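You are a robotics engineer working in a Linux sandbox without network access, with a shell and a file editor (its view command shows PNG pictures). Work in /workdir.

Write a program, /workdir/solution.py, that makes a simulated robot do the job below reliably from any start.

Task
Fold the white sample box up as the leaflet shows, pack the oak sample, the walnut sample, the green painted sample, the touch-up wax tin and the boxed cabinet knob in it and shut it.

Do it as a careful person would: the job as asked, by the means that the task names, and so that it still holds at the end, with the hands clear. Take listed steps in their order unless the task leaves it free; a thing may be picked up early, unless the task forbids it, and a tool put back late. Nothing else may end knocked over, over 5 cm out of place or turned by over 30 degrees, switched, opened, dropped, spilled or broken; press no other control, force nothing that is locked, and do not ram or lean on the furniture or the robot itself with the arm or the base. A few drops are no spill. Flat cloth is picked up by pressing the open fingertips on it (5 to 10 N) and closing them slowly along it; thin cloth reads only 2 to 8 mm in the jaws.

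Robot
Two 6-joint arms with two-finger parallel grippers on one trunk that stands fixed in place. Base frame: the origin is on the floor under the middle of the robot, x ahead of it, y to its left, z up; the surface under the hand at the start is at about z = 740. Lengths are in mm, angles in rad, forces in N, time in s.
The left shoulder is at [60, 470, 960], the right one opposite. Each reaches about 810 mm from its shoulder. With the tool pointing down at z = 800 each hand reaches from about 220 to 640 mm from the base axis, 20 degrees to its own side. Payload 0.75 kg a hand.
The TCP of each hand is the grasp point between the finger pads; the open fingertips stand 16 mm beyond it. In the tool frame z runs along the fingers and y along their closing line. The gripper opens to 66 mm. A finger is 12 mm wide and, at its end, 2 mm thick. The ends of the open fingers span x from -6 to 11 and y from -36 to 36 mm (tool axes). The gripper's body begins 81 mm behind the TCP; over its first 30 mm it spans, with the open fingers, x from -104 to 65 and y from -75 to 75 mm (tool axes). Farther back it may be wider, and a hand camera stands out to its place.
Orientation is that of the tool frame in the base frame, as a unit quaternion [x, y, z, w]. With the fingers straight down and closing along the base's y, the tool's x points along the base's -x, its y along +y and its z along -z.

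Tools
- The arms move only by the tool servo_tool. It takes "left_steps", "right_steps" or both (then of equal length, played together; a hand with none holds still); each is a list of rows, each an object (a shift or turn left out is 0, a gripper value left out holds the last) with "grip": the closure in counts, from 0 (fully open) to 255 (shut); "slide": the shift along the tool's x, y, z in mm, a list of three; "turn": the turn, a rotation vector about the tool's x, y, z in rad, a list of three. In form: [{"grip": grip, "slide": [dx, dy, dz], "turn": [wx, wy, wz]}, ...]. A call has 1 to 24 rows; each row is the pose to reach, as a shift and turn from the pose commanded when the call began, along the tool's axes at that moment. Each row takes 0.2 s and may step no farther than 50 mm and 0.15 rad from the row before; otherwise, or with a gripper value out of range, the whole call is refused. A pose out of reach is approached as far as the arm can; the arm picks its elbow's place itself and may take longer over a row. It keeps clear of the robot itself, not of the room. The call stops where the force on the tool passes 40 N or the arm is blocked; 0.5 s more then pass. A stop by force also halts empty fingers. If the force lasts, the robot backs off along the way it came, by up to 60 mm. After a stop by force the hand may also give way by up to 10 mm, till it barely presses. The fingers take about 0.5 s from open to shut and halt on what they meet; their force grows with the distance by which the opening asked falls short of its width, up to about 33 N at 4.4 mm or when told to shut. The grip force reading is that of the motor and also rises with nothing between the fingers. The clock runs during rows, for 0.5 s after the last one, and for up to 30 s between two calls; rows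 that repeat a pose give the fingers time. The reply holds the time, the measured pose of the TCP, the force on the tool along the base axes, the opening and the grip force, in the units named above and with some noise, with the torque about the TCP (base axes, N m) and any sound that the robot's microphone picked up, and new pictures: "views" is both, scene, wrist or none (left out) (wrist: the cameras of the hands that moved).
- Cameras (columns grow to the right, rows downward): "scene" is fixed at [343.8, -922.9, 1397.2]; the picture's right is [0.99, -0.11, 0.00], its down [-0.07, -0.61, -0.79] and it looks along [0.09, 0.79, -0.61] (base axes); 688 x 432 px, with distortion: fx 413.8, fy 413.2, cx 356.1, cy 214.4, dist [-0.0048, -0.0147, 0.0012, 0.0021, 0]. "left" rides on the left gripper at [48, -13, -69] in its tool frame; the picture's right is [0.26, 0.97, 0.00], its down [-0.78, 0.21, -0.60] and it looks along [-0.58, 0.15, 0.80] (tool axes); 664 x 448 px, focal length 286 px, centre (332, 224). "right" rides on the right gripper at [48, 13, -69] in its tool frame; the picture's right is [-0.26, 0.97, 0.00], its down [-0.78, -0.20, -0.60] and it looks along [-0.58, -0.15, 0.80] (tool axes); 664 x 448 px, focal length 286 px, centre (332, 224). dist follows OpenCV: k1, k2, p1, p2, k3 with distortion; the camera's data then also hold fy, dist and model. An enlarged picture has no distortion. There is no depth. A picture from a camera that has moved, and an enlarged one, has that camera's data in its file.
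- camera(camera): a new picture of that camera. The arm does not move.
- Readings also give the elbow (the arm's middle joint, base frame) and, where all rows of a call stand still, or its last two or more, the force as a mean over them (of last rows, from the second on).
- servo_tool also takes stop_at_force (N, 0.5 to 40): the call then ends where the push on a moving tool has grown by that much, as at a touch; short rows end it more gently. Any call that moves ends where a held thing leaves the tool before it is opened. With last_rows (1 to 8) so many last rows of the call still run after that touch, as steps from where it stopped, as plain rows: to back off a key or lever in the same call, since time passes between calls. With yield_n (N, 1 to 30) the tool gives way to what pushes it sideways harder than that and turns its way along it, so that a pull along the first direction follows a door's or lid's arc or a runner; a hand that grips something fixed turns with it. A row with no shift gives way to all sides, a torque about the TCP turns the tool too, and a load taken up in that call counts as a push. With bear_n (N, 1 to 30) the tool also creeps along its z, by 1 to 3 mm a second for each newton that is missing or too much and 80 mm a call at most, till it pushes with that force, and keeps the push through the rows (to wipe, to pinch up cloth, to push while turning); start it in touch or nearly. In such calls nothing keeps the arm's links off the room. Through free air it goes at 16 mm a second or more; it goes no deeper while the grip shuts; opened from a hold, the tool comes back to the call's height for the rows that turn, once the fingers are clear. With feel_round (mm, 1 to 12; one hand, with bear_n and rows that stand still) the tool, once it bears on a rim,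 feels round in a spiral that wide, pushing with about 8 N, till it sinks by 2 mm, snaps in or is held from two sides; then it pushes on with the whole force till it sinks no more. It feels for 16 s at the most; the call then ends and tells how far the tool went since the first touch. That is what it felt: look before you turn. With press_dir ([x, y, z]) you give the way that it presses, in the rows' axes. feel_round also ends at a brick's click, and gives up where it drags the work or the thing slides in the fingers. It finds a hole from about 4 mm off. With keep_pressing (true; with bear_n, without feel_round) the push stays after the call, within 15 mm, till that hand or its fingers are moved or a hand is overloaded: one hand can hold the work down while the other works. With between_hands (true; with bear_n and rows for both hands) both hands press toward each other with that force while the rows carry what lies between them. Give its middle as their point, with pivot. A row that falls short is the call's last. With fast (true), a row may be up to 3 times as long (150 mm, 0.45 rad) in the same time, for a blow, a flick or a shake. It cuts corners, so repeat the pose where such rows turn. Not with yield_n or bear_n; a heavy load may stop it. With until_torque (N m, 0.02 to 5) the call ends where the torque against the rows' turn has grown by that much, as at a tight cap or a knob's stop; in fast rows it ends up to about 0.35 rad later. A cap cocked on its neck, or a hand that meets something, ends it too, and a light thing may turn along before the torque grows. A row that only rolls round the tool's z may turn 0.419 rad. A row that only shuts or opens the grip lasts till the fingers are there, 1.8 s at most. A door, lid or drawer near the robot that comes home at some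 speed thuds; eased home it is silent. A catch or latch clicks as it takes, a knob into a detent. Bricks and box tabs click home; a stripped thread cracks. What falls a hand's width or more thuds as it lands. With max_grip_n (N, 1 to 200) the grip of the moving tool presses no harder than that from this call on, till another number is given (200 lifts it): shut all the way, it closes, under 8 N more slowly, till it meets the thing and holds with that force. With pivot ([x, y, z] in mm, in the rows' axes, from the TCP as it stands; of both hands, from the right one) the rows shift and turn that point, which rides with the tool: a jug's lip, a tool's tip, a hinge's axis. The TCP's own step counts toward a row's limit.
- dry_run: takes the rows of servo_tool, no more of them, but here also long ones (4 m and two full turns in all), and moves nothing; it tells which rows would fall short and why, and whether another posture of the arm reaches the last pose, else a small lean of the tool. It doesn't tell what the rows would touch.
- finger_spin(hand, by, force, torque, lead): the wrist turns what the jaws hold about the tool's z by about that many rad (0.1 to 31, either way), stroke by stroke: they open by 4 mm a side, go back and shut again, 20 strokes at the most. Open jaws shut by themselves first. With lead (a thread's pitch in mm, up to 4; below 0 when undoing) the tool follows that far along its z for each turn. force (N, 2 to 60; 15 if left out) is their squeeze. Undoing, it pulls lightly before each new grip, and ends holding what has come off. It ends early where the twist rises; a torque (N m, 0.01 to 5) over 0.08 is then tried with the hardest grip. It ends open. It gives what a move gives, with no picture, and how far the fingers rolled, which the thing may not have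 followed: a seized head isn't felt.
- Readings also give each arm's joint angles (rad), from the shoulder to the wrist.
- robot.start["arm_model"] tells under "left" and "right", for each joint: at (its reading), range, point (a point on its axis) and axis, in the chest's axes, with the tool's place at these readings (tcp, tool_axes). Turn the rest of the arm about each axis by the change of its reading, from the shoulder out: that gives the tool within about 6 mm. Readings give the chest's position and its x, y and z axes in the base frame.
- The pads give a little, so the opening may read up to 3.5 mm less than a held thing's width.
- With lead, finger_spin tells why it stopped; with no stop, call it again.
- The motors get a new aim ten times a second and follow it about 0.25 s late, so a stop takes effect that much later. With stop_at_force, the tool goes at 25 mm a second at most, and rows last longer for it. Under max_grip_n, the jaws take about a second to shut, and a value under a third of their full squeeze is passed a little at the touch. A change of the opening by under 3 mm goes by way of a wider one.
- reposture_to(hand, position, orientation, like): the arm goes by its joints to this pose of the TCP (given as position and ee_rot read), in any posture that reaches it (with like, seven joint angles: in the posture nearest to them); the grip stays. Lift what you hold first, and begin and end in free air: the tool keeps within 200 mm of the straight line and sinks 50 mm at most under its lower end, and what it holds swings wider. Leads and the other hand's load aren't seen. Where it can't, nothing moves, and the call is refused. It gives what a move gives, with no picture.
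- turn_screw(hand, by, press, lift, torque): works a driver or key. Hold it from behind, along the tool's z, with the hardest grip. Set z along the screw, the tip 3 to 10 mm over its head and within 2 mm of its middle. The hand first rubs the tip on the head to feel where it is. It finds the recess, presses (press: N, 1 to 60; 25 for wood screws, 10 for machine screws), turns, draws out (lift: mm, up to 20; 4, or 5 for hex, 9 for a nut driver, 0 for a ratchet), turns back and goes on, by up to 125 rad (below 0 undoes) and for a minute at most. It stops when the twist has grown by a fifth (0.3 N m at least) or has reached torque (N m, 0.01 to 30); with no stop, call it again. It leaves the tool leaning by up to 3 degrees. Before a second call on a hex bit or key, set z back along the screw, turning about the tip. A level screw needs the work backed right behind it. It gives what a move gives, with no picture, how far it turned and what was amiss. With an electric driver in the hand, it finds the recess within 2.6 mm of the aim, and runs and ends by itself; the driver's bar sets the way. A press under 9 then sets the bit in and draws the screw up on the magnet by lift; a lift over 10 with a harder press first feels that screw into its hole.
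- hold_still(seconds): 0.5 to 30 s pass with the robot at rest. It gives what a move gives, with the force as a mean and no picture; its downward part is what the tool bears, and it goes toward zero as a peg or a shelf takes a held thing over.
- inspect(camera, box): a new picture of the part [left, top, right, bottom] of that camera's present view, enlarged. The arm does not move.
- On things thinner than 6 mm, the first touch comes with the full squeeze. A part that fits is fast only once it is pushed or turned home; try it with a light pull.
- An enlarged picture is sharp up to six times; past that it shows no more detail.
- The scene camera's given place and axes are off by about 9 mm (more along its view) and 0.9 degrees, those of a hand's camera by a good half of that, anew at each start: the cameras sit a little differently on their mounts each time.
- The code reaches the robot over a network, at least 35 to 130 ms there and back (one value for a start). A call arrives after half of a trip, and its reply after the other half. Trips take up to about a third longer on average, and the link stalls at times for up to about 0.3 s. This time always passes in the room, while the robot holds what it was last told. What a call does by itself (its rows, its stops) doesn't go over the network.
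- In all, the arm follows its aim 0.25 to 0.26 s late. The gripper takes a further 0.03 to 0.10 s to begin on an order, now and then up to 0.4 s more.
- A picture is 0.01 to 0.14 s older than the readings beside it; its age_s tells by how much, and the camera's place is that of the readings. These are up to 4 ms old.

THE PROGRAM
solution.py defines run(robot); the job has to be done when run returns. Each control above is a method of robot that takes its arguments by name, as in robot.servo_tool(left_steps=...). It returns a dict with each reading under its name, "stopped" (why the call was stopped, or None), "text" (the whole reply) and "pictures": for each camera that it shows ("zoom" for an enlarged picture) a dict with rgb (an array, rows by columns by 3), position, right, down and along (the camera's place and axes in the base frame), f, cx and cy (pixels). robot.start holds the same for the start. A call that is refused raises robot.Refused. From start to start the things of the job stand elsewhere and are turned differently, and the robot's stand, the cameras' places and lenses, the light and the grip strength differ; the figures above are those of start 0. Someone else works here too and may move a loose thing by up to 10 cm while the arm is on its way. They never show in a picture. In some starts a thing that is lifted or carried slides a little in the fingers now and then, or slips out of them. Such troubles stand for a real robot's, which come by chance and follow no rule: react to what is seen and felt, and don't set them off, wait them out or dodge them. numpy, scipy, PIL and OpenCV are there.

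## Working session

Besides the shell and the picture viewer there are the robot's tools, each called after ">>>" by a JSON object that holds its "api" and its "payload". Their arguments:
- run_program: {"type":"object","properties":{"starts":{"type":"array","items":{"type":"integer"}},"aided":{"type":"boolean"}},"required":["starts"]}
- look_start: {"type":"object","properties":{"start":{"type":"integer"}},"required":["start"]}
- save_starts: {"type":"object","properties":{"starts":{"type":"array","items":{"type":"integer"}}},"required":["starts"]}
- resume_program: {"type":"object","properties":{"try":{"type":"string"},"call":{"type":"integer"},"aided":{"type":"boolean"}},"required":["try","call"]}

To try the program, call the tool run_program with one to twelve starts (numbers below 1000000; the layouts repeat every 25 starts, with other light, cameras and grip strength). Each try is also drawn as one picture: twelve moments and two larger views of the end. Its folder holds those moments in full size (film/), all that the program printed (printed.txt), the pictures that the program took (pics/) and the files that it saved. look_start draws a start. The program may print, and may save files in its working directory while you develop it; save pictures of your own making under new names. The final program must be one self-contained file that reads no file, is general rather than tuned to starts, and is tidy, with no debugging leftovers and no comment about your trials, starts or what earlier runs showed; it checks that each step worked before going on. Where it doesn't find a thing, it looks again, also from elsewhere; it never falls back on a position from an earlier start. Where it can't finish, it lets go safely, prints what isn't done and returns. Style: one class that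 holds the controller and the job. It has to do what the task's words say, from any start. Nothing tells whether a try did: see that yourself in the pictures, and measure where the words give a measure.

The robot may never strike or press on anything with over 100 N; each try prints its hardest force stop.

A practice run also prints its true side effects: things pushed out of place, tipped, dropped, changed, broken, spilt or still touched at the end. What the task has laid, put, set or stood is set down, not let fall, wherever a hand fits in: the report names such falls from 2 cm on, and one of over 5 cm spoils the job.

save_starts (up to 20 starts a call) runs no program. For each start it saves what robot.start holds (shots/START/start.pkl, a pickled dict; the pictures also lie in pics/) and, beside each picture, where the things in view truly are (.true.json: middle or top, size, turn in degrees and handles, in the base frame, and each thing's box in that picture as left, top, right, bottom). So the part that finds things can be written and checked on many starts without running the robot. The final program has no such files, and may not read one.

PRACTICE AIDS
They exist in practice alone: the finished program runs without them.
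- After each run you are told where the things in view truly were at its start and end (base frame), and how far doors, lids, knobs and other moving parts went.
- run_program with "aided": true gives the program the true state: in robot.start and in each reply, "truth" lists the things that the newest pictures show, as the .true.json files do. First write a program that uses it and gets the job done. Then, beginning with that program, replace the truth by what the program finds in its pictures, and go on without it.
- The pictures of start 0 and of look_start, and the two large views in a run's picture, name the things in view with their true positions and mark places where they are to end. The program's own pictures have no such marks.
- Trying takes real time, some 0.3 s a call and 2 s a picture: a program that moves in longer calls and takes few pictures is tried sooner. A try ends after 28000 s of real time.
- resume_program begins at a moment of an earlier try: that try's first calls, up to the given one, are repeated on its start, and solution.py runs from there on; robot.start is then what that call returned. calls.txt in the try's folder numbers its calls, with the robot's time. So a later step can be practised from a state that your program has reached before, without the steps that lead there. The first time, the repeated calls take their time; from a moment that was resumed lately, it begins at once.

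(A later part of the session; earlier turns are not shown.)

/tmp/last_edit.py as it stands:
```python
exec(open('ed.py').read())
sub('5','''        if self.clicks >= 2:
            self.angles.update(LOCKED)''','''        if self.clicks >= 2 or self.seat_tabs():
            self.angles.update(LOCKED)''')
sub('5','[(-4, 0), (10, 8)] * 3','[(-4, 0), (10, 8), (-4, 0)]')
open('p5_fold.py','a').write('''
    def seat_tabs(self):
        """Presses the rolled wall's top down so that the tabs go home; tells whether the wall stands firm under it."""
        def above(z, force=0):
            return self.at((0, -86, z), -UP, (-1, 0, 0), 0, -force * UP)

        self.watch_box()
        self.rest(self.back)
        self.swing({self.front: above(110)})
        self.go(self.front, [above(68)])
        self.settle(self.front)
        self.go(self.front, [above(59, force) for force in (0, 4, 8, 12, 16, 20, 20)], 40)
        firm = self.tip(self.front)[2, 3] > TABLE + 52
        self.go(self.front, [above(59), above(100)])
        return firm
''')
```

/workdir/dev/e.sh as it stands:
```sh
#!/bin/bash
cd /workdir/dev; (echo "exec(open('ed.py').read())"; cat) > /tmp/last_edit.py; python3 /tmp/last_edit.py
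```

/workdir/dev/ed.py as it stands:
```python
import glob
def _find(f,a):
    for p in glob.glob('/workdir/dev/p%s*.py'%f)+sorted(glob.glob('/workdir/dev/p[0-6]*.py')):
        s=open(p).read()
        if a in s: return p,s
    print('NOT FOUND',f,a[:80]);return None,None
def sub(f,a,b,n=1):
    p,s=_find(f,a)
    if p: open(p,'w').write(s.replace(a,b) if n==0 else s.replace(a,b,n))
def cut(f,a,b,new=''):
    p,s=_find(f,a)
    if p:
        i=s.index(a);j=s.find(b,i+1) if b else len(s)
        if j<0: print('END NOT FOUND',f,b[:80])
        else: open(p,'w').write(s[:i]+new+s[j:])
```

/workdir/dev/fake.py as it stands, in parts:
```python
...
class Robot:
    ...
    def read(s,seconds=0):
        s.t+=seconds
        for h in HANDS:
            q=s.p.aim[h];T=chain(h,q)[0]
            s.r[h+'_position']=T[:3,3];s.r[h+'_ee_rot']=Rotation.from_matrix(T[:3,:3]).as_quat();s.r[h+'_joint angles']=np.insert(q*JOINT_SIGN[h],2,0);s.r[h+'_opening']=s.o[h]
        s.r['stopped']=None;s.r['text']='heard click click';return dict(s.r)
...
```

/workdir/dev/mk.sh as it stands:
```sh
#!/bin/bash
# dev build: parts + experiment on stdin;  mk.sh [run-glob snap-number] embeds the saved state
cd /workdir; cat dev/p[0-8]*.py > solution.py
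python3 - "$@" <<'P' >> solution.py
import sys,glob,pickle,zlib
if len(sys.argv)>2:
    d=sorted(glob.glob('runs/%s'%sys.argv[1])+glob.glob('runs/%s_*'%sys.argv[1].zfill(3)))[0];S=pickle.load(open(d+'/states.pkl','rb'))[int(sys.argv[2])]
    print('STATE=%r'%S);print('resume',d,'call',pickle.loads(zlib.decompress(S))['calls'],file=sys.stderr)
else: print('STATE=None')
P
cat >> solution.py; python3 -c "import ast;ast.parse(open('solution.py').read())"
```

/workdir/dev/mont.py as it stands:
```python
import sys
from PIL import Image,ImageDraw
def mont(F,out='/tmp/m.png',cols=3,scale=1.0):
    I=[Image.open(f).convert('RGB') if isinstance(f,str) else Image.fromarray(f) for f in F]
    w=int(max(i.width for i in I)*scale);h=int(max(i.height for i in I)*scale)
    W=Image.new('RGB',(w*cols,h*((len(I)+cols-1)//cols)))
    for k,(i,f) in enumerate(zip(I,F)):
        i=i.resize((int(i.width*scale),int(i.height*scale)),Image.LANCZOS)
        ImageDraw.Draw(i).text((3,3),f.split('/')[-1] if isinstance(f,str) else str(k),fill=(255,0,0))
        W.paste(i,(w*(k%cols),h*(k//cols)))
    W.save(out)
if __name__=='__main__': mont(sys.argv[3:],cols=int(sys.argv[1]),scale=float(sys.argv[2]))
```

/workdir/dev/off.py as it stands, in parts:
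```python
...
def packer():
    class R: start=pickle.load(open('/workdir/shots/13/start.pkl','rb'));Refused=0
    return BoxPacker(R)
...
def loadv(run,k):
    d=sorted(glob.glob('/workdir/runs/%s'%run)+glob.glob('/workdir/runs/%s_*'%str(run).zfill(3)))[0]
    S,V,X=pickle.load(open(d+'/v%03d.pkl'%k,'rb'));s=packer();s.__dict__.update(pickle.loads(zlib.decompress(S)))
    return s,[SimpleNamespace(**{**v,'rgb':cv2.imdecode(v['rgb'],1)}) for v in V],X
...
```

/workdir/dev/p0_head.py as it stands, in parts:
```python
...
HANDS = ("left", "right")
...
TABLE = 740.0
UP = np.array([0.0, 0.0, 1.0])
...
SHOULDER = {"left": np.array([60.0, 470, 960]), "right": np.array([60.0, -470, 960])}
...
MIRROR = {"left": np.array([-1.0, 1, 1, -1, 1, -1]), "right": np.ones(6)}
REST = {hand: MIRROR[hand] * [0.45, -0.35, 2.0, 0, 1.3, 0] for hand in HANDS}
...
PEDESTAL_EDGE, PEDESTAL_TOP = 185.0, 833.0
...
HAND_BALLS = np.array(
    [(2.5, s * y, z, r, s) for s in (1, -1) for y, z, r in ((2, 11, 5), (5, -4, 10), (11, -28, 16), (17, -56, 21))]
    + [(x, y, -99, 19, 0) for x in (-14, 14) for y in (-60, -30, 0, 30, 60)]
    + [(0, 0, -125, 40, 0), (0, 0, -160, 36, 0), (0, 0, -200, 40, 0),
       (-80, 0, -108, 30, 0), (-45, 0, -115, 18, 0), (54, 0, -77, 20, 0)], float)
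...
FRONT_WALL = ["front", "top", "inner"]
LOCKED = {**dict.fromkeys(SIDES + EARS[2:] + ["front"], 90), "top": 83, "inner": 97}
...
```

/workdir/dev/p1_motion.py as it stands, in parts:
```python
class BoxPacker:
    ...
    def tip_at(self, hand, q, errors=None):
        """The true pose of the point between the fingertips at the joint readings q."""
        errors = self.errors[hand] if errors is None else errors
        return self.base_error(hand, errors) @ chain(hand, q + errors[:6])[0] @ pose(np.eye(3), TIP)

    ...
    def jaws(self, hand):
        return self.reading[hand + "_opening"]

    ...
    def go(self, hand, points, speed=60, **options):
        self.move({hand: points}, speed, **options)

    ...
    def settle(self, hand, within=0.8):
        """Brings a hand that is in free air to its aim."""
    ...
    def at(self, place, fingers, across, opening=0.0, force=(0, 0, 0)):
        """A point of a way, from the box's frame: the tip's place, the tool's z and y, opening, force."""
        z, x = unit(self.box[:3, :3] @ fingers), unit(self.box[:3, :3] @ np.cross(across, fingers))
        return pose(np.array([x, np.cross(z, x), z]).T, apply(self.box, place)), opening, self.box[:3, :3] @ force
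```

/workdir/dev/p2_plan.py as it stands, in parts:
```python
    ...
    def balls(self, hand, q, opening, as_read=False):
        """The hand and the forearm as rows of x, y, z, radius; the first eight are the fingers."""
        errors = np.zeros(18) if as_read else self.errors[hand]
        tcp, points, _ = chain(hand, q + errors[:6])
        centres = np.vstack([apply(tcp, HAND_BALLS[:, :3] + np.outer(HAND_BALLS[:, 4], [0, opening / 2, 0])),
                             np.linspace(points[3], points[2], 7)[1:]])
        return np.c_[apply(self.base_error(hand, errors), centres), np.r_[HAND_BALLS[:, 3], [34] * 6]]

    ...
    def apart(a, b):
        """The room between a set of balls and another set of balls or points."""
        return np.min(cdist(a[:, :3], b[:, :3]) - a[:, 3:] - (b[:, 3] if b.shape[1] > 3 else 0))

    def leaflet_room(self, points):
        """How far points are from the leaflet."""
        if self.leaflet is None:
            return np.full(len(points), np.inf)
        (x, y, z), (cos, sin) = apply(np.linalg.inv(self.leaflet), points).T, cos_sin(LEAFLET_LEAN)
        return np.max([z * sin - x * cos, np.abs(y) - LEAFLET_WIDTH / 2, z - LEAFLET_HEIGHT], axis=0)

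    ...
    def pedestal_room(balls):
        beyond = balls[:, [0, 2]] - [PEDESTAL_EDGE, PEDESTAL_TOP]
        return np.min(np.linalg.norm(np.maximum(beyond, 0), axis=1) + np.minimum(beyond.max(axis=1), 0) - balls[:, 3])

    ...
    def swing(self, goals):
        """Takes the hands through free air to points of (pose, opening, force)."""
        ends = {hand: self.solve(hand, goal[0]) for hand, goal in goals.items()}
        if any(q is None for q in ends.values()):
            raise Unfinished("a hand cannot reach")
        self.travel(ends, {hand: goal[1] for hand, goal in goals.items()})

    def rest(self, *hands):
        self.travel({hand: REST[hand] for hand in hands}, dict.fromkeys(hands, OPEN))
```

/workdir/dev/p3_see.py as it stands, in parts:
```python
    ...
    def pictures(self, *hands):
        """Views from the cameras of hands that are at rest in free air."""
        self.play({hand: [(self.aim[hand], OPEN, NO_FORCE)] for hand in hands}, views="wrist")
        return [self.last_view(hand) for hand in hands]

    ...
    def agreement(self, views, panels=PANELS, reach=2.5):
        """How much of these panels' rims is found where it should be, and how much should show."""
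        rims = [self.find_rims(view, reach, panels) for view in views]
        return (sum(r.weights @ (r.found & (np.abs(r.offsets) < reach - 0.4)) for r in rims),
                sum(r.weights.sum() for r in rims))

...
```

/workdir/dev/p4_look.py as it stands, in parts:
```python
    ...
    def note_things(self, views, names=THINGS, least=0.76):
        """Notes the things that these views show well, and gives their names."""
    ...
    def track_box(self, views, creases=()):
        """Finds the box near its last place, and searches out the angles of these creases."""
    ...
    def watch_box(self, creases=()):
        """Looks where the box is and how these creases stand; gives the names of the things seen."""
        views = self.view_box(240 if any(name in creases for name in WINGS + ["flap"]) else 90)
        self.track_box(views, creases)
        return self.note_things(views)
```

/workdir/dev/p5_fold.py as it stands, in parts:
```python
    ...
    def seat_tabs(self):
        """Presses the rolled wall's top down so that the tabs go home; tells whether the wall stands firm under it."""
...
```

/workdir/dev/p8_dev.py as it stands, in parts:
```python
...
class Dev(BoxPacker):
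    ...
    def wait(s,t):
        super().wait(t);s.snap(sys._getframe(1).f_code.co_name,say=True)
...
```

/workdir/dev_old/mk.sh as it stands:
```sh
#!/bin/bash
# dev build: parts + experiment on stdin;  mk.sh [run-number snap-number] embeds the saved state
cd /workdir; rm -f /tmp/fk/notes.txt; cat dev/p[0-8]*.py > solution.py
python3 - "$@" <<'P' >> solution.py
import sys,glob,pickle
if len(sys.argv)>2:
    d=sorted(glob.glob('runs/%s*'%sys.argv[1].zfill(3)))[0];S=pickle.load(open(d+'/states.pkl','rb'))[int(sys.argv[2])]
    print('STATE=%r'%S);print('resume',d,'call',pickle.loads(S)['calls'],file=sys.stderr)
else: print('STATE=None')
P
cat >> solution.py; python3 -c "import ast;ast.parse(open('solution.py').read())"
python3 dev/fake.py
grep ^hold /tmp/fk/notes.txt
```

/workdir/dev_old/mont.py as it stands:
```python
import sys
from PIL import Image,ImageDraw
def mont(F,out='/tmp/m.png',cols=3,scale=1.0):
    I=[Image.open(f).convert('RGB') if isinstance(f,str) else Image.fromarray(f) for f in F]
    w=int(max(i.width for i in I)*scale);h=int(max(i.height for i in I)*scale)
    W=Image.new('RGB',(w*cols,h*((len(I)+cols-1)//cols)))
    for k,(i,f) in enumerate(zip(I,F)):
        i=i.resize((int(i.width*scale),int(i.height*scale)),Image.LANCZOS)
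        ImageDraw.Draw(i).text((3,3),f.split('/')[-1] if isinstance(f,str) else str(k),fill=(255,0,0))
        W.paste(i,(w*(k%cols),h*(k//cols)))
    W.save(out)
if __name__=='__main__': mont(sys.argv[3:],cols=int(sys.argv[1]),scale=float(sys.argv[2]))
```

```bash
cd /workdir/dev; cat off.py | head -40; ./e.sh <<'E'
cut('5','''        self.go(hand, [wall(72, 68, -4, 60, 1)''','''    def lock_front''','''        self.go(hand, [wall(72, 68, -4, 60, 1), wall(45, 86, -4, 50, 1), wall(15, 97, -4, 40, 1), wall(-14, 98, -4, 34, 2),
                       wall(-35, 87, -8, 34, 2, 1), wall(-45, 71, -10, 34, 2, 2), wall(-47, 58, -10, 34, 2, 3),
                       wall(-45, 44, -10, 34, 1, 4), wall(-39, 33, -10, 34, 0, 5)], 50)
        self.wait(5)
        self.go(hand, [wall(out, z, -10, 34) for out, z in ((-44, 60), (-34, 82), (-15, 108), (20, 122), (110, 118))]
                + [wall(125, 70, -35, 40), wall(105, 36, -55, 48)], 100)

''')
cut('5','''            low = np.interp(angle, [-35''','''        self.go(hand, [wall(66, 9''','''            low, radius = np.interp(angle, [-35, 0, 30, 60], [38, 28, 22, 12]), np.interp(angle, [30, 60], [43, 48])
            across = 7 + radius * cos + 1.5 * sin
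            up = np.interp(angle, [0, 90], [60, 57]) - radius * sin + 1.5 * cos - low
            return wall(2, low, -np.degrees(np.arctan2(up, across)), np.hypot(across, up), 4, down, opening)

        def squeezing(tilt, span=10, down=0):
            return wall(2, 12, tilt, span, 2, down, 0)

''')
cut('5','''        self.go(hand, [wall(2, 18, 0, 30, 3, 4, 0)''','''    def seat_tabs''','''        self.go(hand, [squeezing(0, 30, 8), squeezing(6, 24, 2)], 30, max_grip_n=12)
        self.go(hand, [squeezing(6, 20)], 30, max_grip_n=200)
        for _ in range(6):
            self.go(hand, [squeezing(-5)] * 3, 30)
            together = self.jaws(hand) < 11.5
            if self.clicks < 2:
                self.go(hand, [squeezing(10, down=8)] * 3, 30)
            if together or self.clicks >= 2:
                break
        tilt = 0 if self.clicks >= 2 else 10
        self.go(hand, [wall(1, 12, tilt, 10, opening=opening) for opening in (0, 40, 40, 40)]
                + [wall(1, z, 0, 10, opening=40) for z in (20, 85)])

''')
E
cat > /tmp/a.py <<'E'
exec(open('/workdir/dev/off.py').read())
for run,k in (('084_start22',36),('084_start22',39),('086_start22',36),('082_start17',35),('082_start19',40),('082_start13',38),('082_start14',33),('082_start18',29)):
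    s,V,_=loadv(run,k)
    s.angles.update(front=50,top=30,inner=20);s.swinging={'front'};s.locked=False
    s.track_box(V)
    s.angles.update(front=90,top=76,inner=103)
    print(run,k,[np.round(s.agreement(V,[p],4)).tolist() for p in FRONT_WALL])
E
python3 /tmp/a.py
```

```text
# offline helpers
import pickle,glob,sys,os,time
sys.path.insert(0,'/workdir/dev');from mont import mont
os.makedirs('/tmp/fk',exist_ok=True);os.chdir('/tmp/fk');STATE=None
exec(''.join(open(f).read() for f in sorted(glob.glob('/workdir/dev/p[0-8]*.py'))))
np.set_printoptions(precision=2)
BP=pickle.load(open('/workdir/dev/blankposes.pkl','rb'));IT=pickle.load(open('/workdir/dev/items.pkl','rb'))
def packer():
    class R: start=pickle.load(open('/workdir/shots/13/start.pkl','rb'));Refused=0
    return BoxPacker(R)
PAL=np.uint8([(0,0,0),(150,120,80),(255,255,255),(255,255,0),(200,0,0),(0,200,0),(0,0,255)])
def loadv(run,k):
    d=sorted(glob.glob('/workdir/runs/%s'%run)+glob.glob('/workdir/runs/%s_*'%str(run).zfill(3)))[0]
    S,V,X=pickle.load(open(d+'/v%03d.pkl'%k,'rb'));s=packer();s.__dict__.update(pickle.loads(zlib.decompress(S)))
    return s,[SimpleNamespace(**{**v,'rgb':cv2.imdecode(v['rgb'],1)}) for v in V],X
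def overlay(s,v,reach=4):
    im=v.rgb.copy();r=s.find_rims(v,reach)
    for p,f,o in zip(r.pixels,r.found,r.offsets): cv2.circle(im,np.int32(p*4),5,(255,0,0) if not f else (0,200,0) if abs(o)<1 else (0,80,255),-1,cv2.LINE_AA,2)
    return im
def grid(ims,c=2,k=1):
    ims=list(ims);ims+=[ims[0]*0]*(-len(ims)%c)
    cv2.imwrite('/tmp/m.png',cv2.resize(np.vstack([np.hstack(ims[i:i+c]) for i in range(0,len(ims),c)])[...,::-1],None,fx=k,fy=k,interpolation=cv2.INTER_AREA))
084_start22 36 [[0.0, 1.0], [2.0, 8.0], [0.0, 0.0]]
084_start22 39 [[0.0, 2.0], [2.0, 8.0], [0.0, 0.0]]
086_start22 36 [[1.0, 1.0], [8.0, 8.0], [0.0, 0.0]]
082_start17 35 [[1.0, 1.0], [8.0, 8.0], [0.0, 0.0]]
082_start19 40 [[1.0, 1.0], [9.0, 9.0], [0.0, 0.0]]
082_start13 38 [[1.0, 1.0], [9.0, 9.0], [0.0, 0.0]]
082_start14 33 [[1.0, 1.0], [8.0, 8.0], [0.0, 0.0]]
082_start18 29 [[1.0, 1.0], [9.0, 9.0], [0.0, 0.0]]
```

```bash
cd /workdir/dev; ./e.sh <<'E'
cut('5','''        if self.clicks >= 2 or self.seat_tabs():''','''    def curl_front''','''        for force in (18, 26):
            if self.clicks < 2 and self.front_stands():
                self.press_front(force)
        if self.clicks >= 2 or self.front_stands():
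            self.angles.update(LOCKED)
            self.locked = True
            self.swinging.clear()
            self.watch_box()
        return self.locked

    def front_stands(self):
        """Looks whether the rolled wall stays upright by itself."""
        views, sprung = self.watch_box(), self.angles
        self.angles = {**sprung, "front": 90, "top": 77, "inner": 102}
        found, shown = self.agreement(views, ["top"], 4)
        self.angles = sprung
        return found > 0.6 * shown

''')
cut('5','''    def seat_tabs''','','''    def press_front(self, force):
        """Presses the rolled wall's top down, so that tabs that have only just caught go home."""
        def above(z, down=0):
            return self.at((0, -86, z), -UP, (-1, 0, 0), 0, -down * UP)

        self.rest(self.back)
        self.swing({self.front: above(110)})
        self.go(self.front, [above(68)])
        self.settle(self.front)
        self.go(self.front, [above(59, down) for down in (*np.linspace(0, force, 6), force, force, 0)] + [above(100)], 40)
''')
sub('4','''stand; gives the names of the things seen."""''','''stand and where the things are; gives the views."""''')
sub('4','''Looks where the box is and how these''','''Looks where the box is, how these''')
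sub('4','''        return self.note_things(views)
''','''        self.note_things(views)
        return views
''')
sub('6','THINGS.keys() - self.watch_box()','THINGS.keys() - self.note_things(self.watch_box())')
E
cat > /tmp/a.py <<'E'
exec(open('/workdir/dev/off.py').read())
S=pickle.load(open('/workdir/runs/084_start20/states.pkl','rb'))
s=packer();s.__dict__.update(pickle.loads(zlib.decompress(S[2])))
q=s.aim['left'];print(q,s.tip_at('left',q))
b=s.balls('left',q,66,True)
np.set_printoptions(precision=0)
print(np.c_[b,np.linalg.norm(b[:,:2]-SHOULDER['left'][:2],axis=1)-b[:,3],[s.pedestal_room(x[None]) for x in b]][[0,4,8,12,13,17,18,19,20,21,22,23,24]])
E
python3 /tmp/a.py; ls ../runs/084_start20/*.jpg | head -3; python3 mont.py 2 0.8 ../runs/084_start20/s002*.jpg $(ls ../runs/084_start20/film/* | sed -n 4p)
```

```text
[-1.3  -0.74  2.86  0.16  0.66 -1.43] [[ -0.98   0.03   0.19 123.76]
 [ -0.03   0.95  -0.3  313.3 ]
 [ -0.18  -0.3   -0.94 860.49]
 [  0.     0.     0.     1.  ]]
[[ 123.  342.  858.    5.  138.   20.]
 [ 123.  276.  880.    5.  199.   42.]
 [ 118.  288.  993.   19.  172.  141.]
 [ 119.  402.  955.   19.   71.  103.]
 [  91.  287.  988.   19.  167.  136.]
 [  91.  400.  950.   19.   58.   98.]
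 [ 100.  352.  996.   40.   84.  123.]
 [  93.  364. 1028.   36.   75.  159.]
 [  86.  376. 1065.   40.   57.  192.]
 [ 182.  352.  994.   30.  140.  131.]
 [ 146.  352.  994.   18.  128.  143.]
 [  56.  334.  941.   20.  116.   88.]
 [  75.  417. 1091.   34.   21.  224.]]
../runs/084_start20/s001_finding_the_blank.jpg
../runs/084_start20/s002_trouble.jpg
../runs/084_start20/s003_finding_the_blank.jpg
```

View /tmp/m.png

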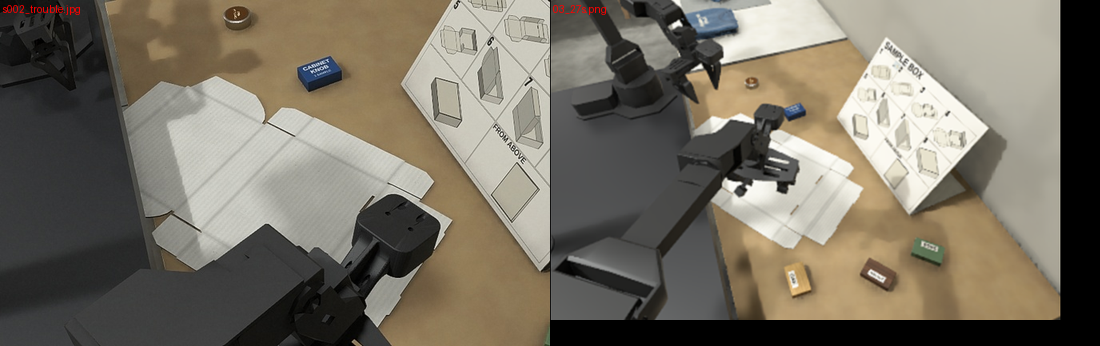

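```bash
cd /workdir/dev; ./e.sh <<'E'
sub('2','''        """The room between an arm and the pedestal, the table or the leaflet."""
        return min(self.pedestal_room(balls), np.min(self.leaflet_room(balls[:, :3]) - balls[:, 3]) - 8,
                   np.min(balls[8:, 2] - balls[8:, 3]) - TABLE)''','''        """The room between an arm and the pedestal, the leaflet, the table or the shoulders."""
        return min(self.pedestal_room(balls), np.min(self.leaflet_room(balls[:, :3]) - balls[:, 3]) - 8,
                   np.min(balls[8:, 2] - balls[8:, 3]) - TABLE, self.apart(balls[:len(HAND_BALLS)], SHOULDER_BALLS))''')
sub('0','''PEDESTAL_EDGE, PEDESTAL_TOP = 185.0, 833.0
''','''PEDESTAL_EDGE, PEDESTAL_TOP = 185.0, 833.0
SHOULDER_BALLS = np.array([(*SHOULDER[hand][:2], z, 95) for hand in HANDS for z in (850, 900, 950, 1000)])
''')
sub('4','''        """Views from those of these viewpoints that there are."""''','''        """Views from those of these viewpoints that there are, or from as near to them as the arms get."""''')
sub('4','''        self.swing(points)
        return self.pictures(*points)''','''        with suppress(Unfinished):
            self.swing(points)
        return self.pictures(*points)''')
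E
cat > /tmp/a.py <<'E'
exec(open('/workdir/dev/off.py').read())
s=packer()
for h in HANDS:
    print([round(s.apart(s.balls(h,q,66)[:24],SHOULDER_BALLS)) for q in [REST[h],s.aim[h]]+[MIRROR[h]*np.array([w,sh,1.55-sh,0,1.55,0]) for w,sh in ((0.75, -0.55), (0.1, -0.55), (0.1, -0.15))]])
E
python3 /tmp/a.py; ./mk.sh <<'E'
def run(robot): s=Dev(robot);s.limit=5;s.run()
E
```

```text
[132, 267, 79, 79, 188]
[132, 270, 79, 79, 188]
```

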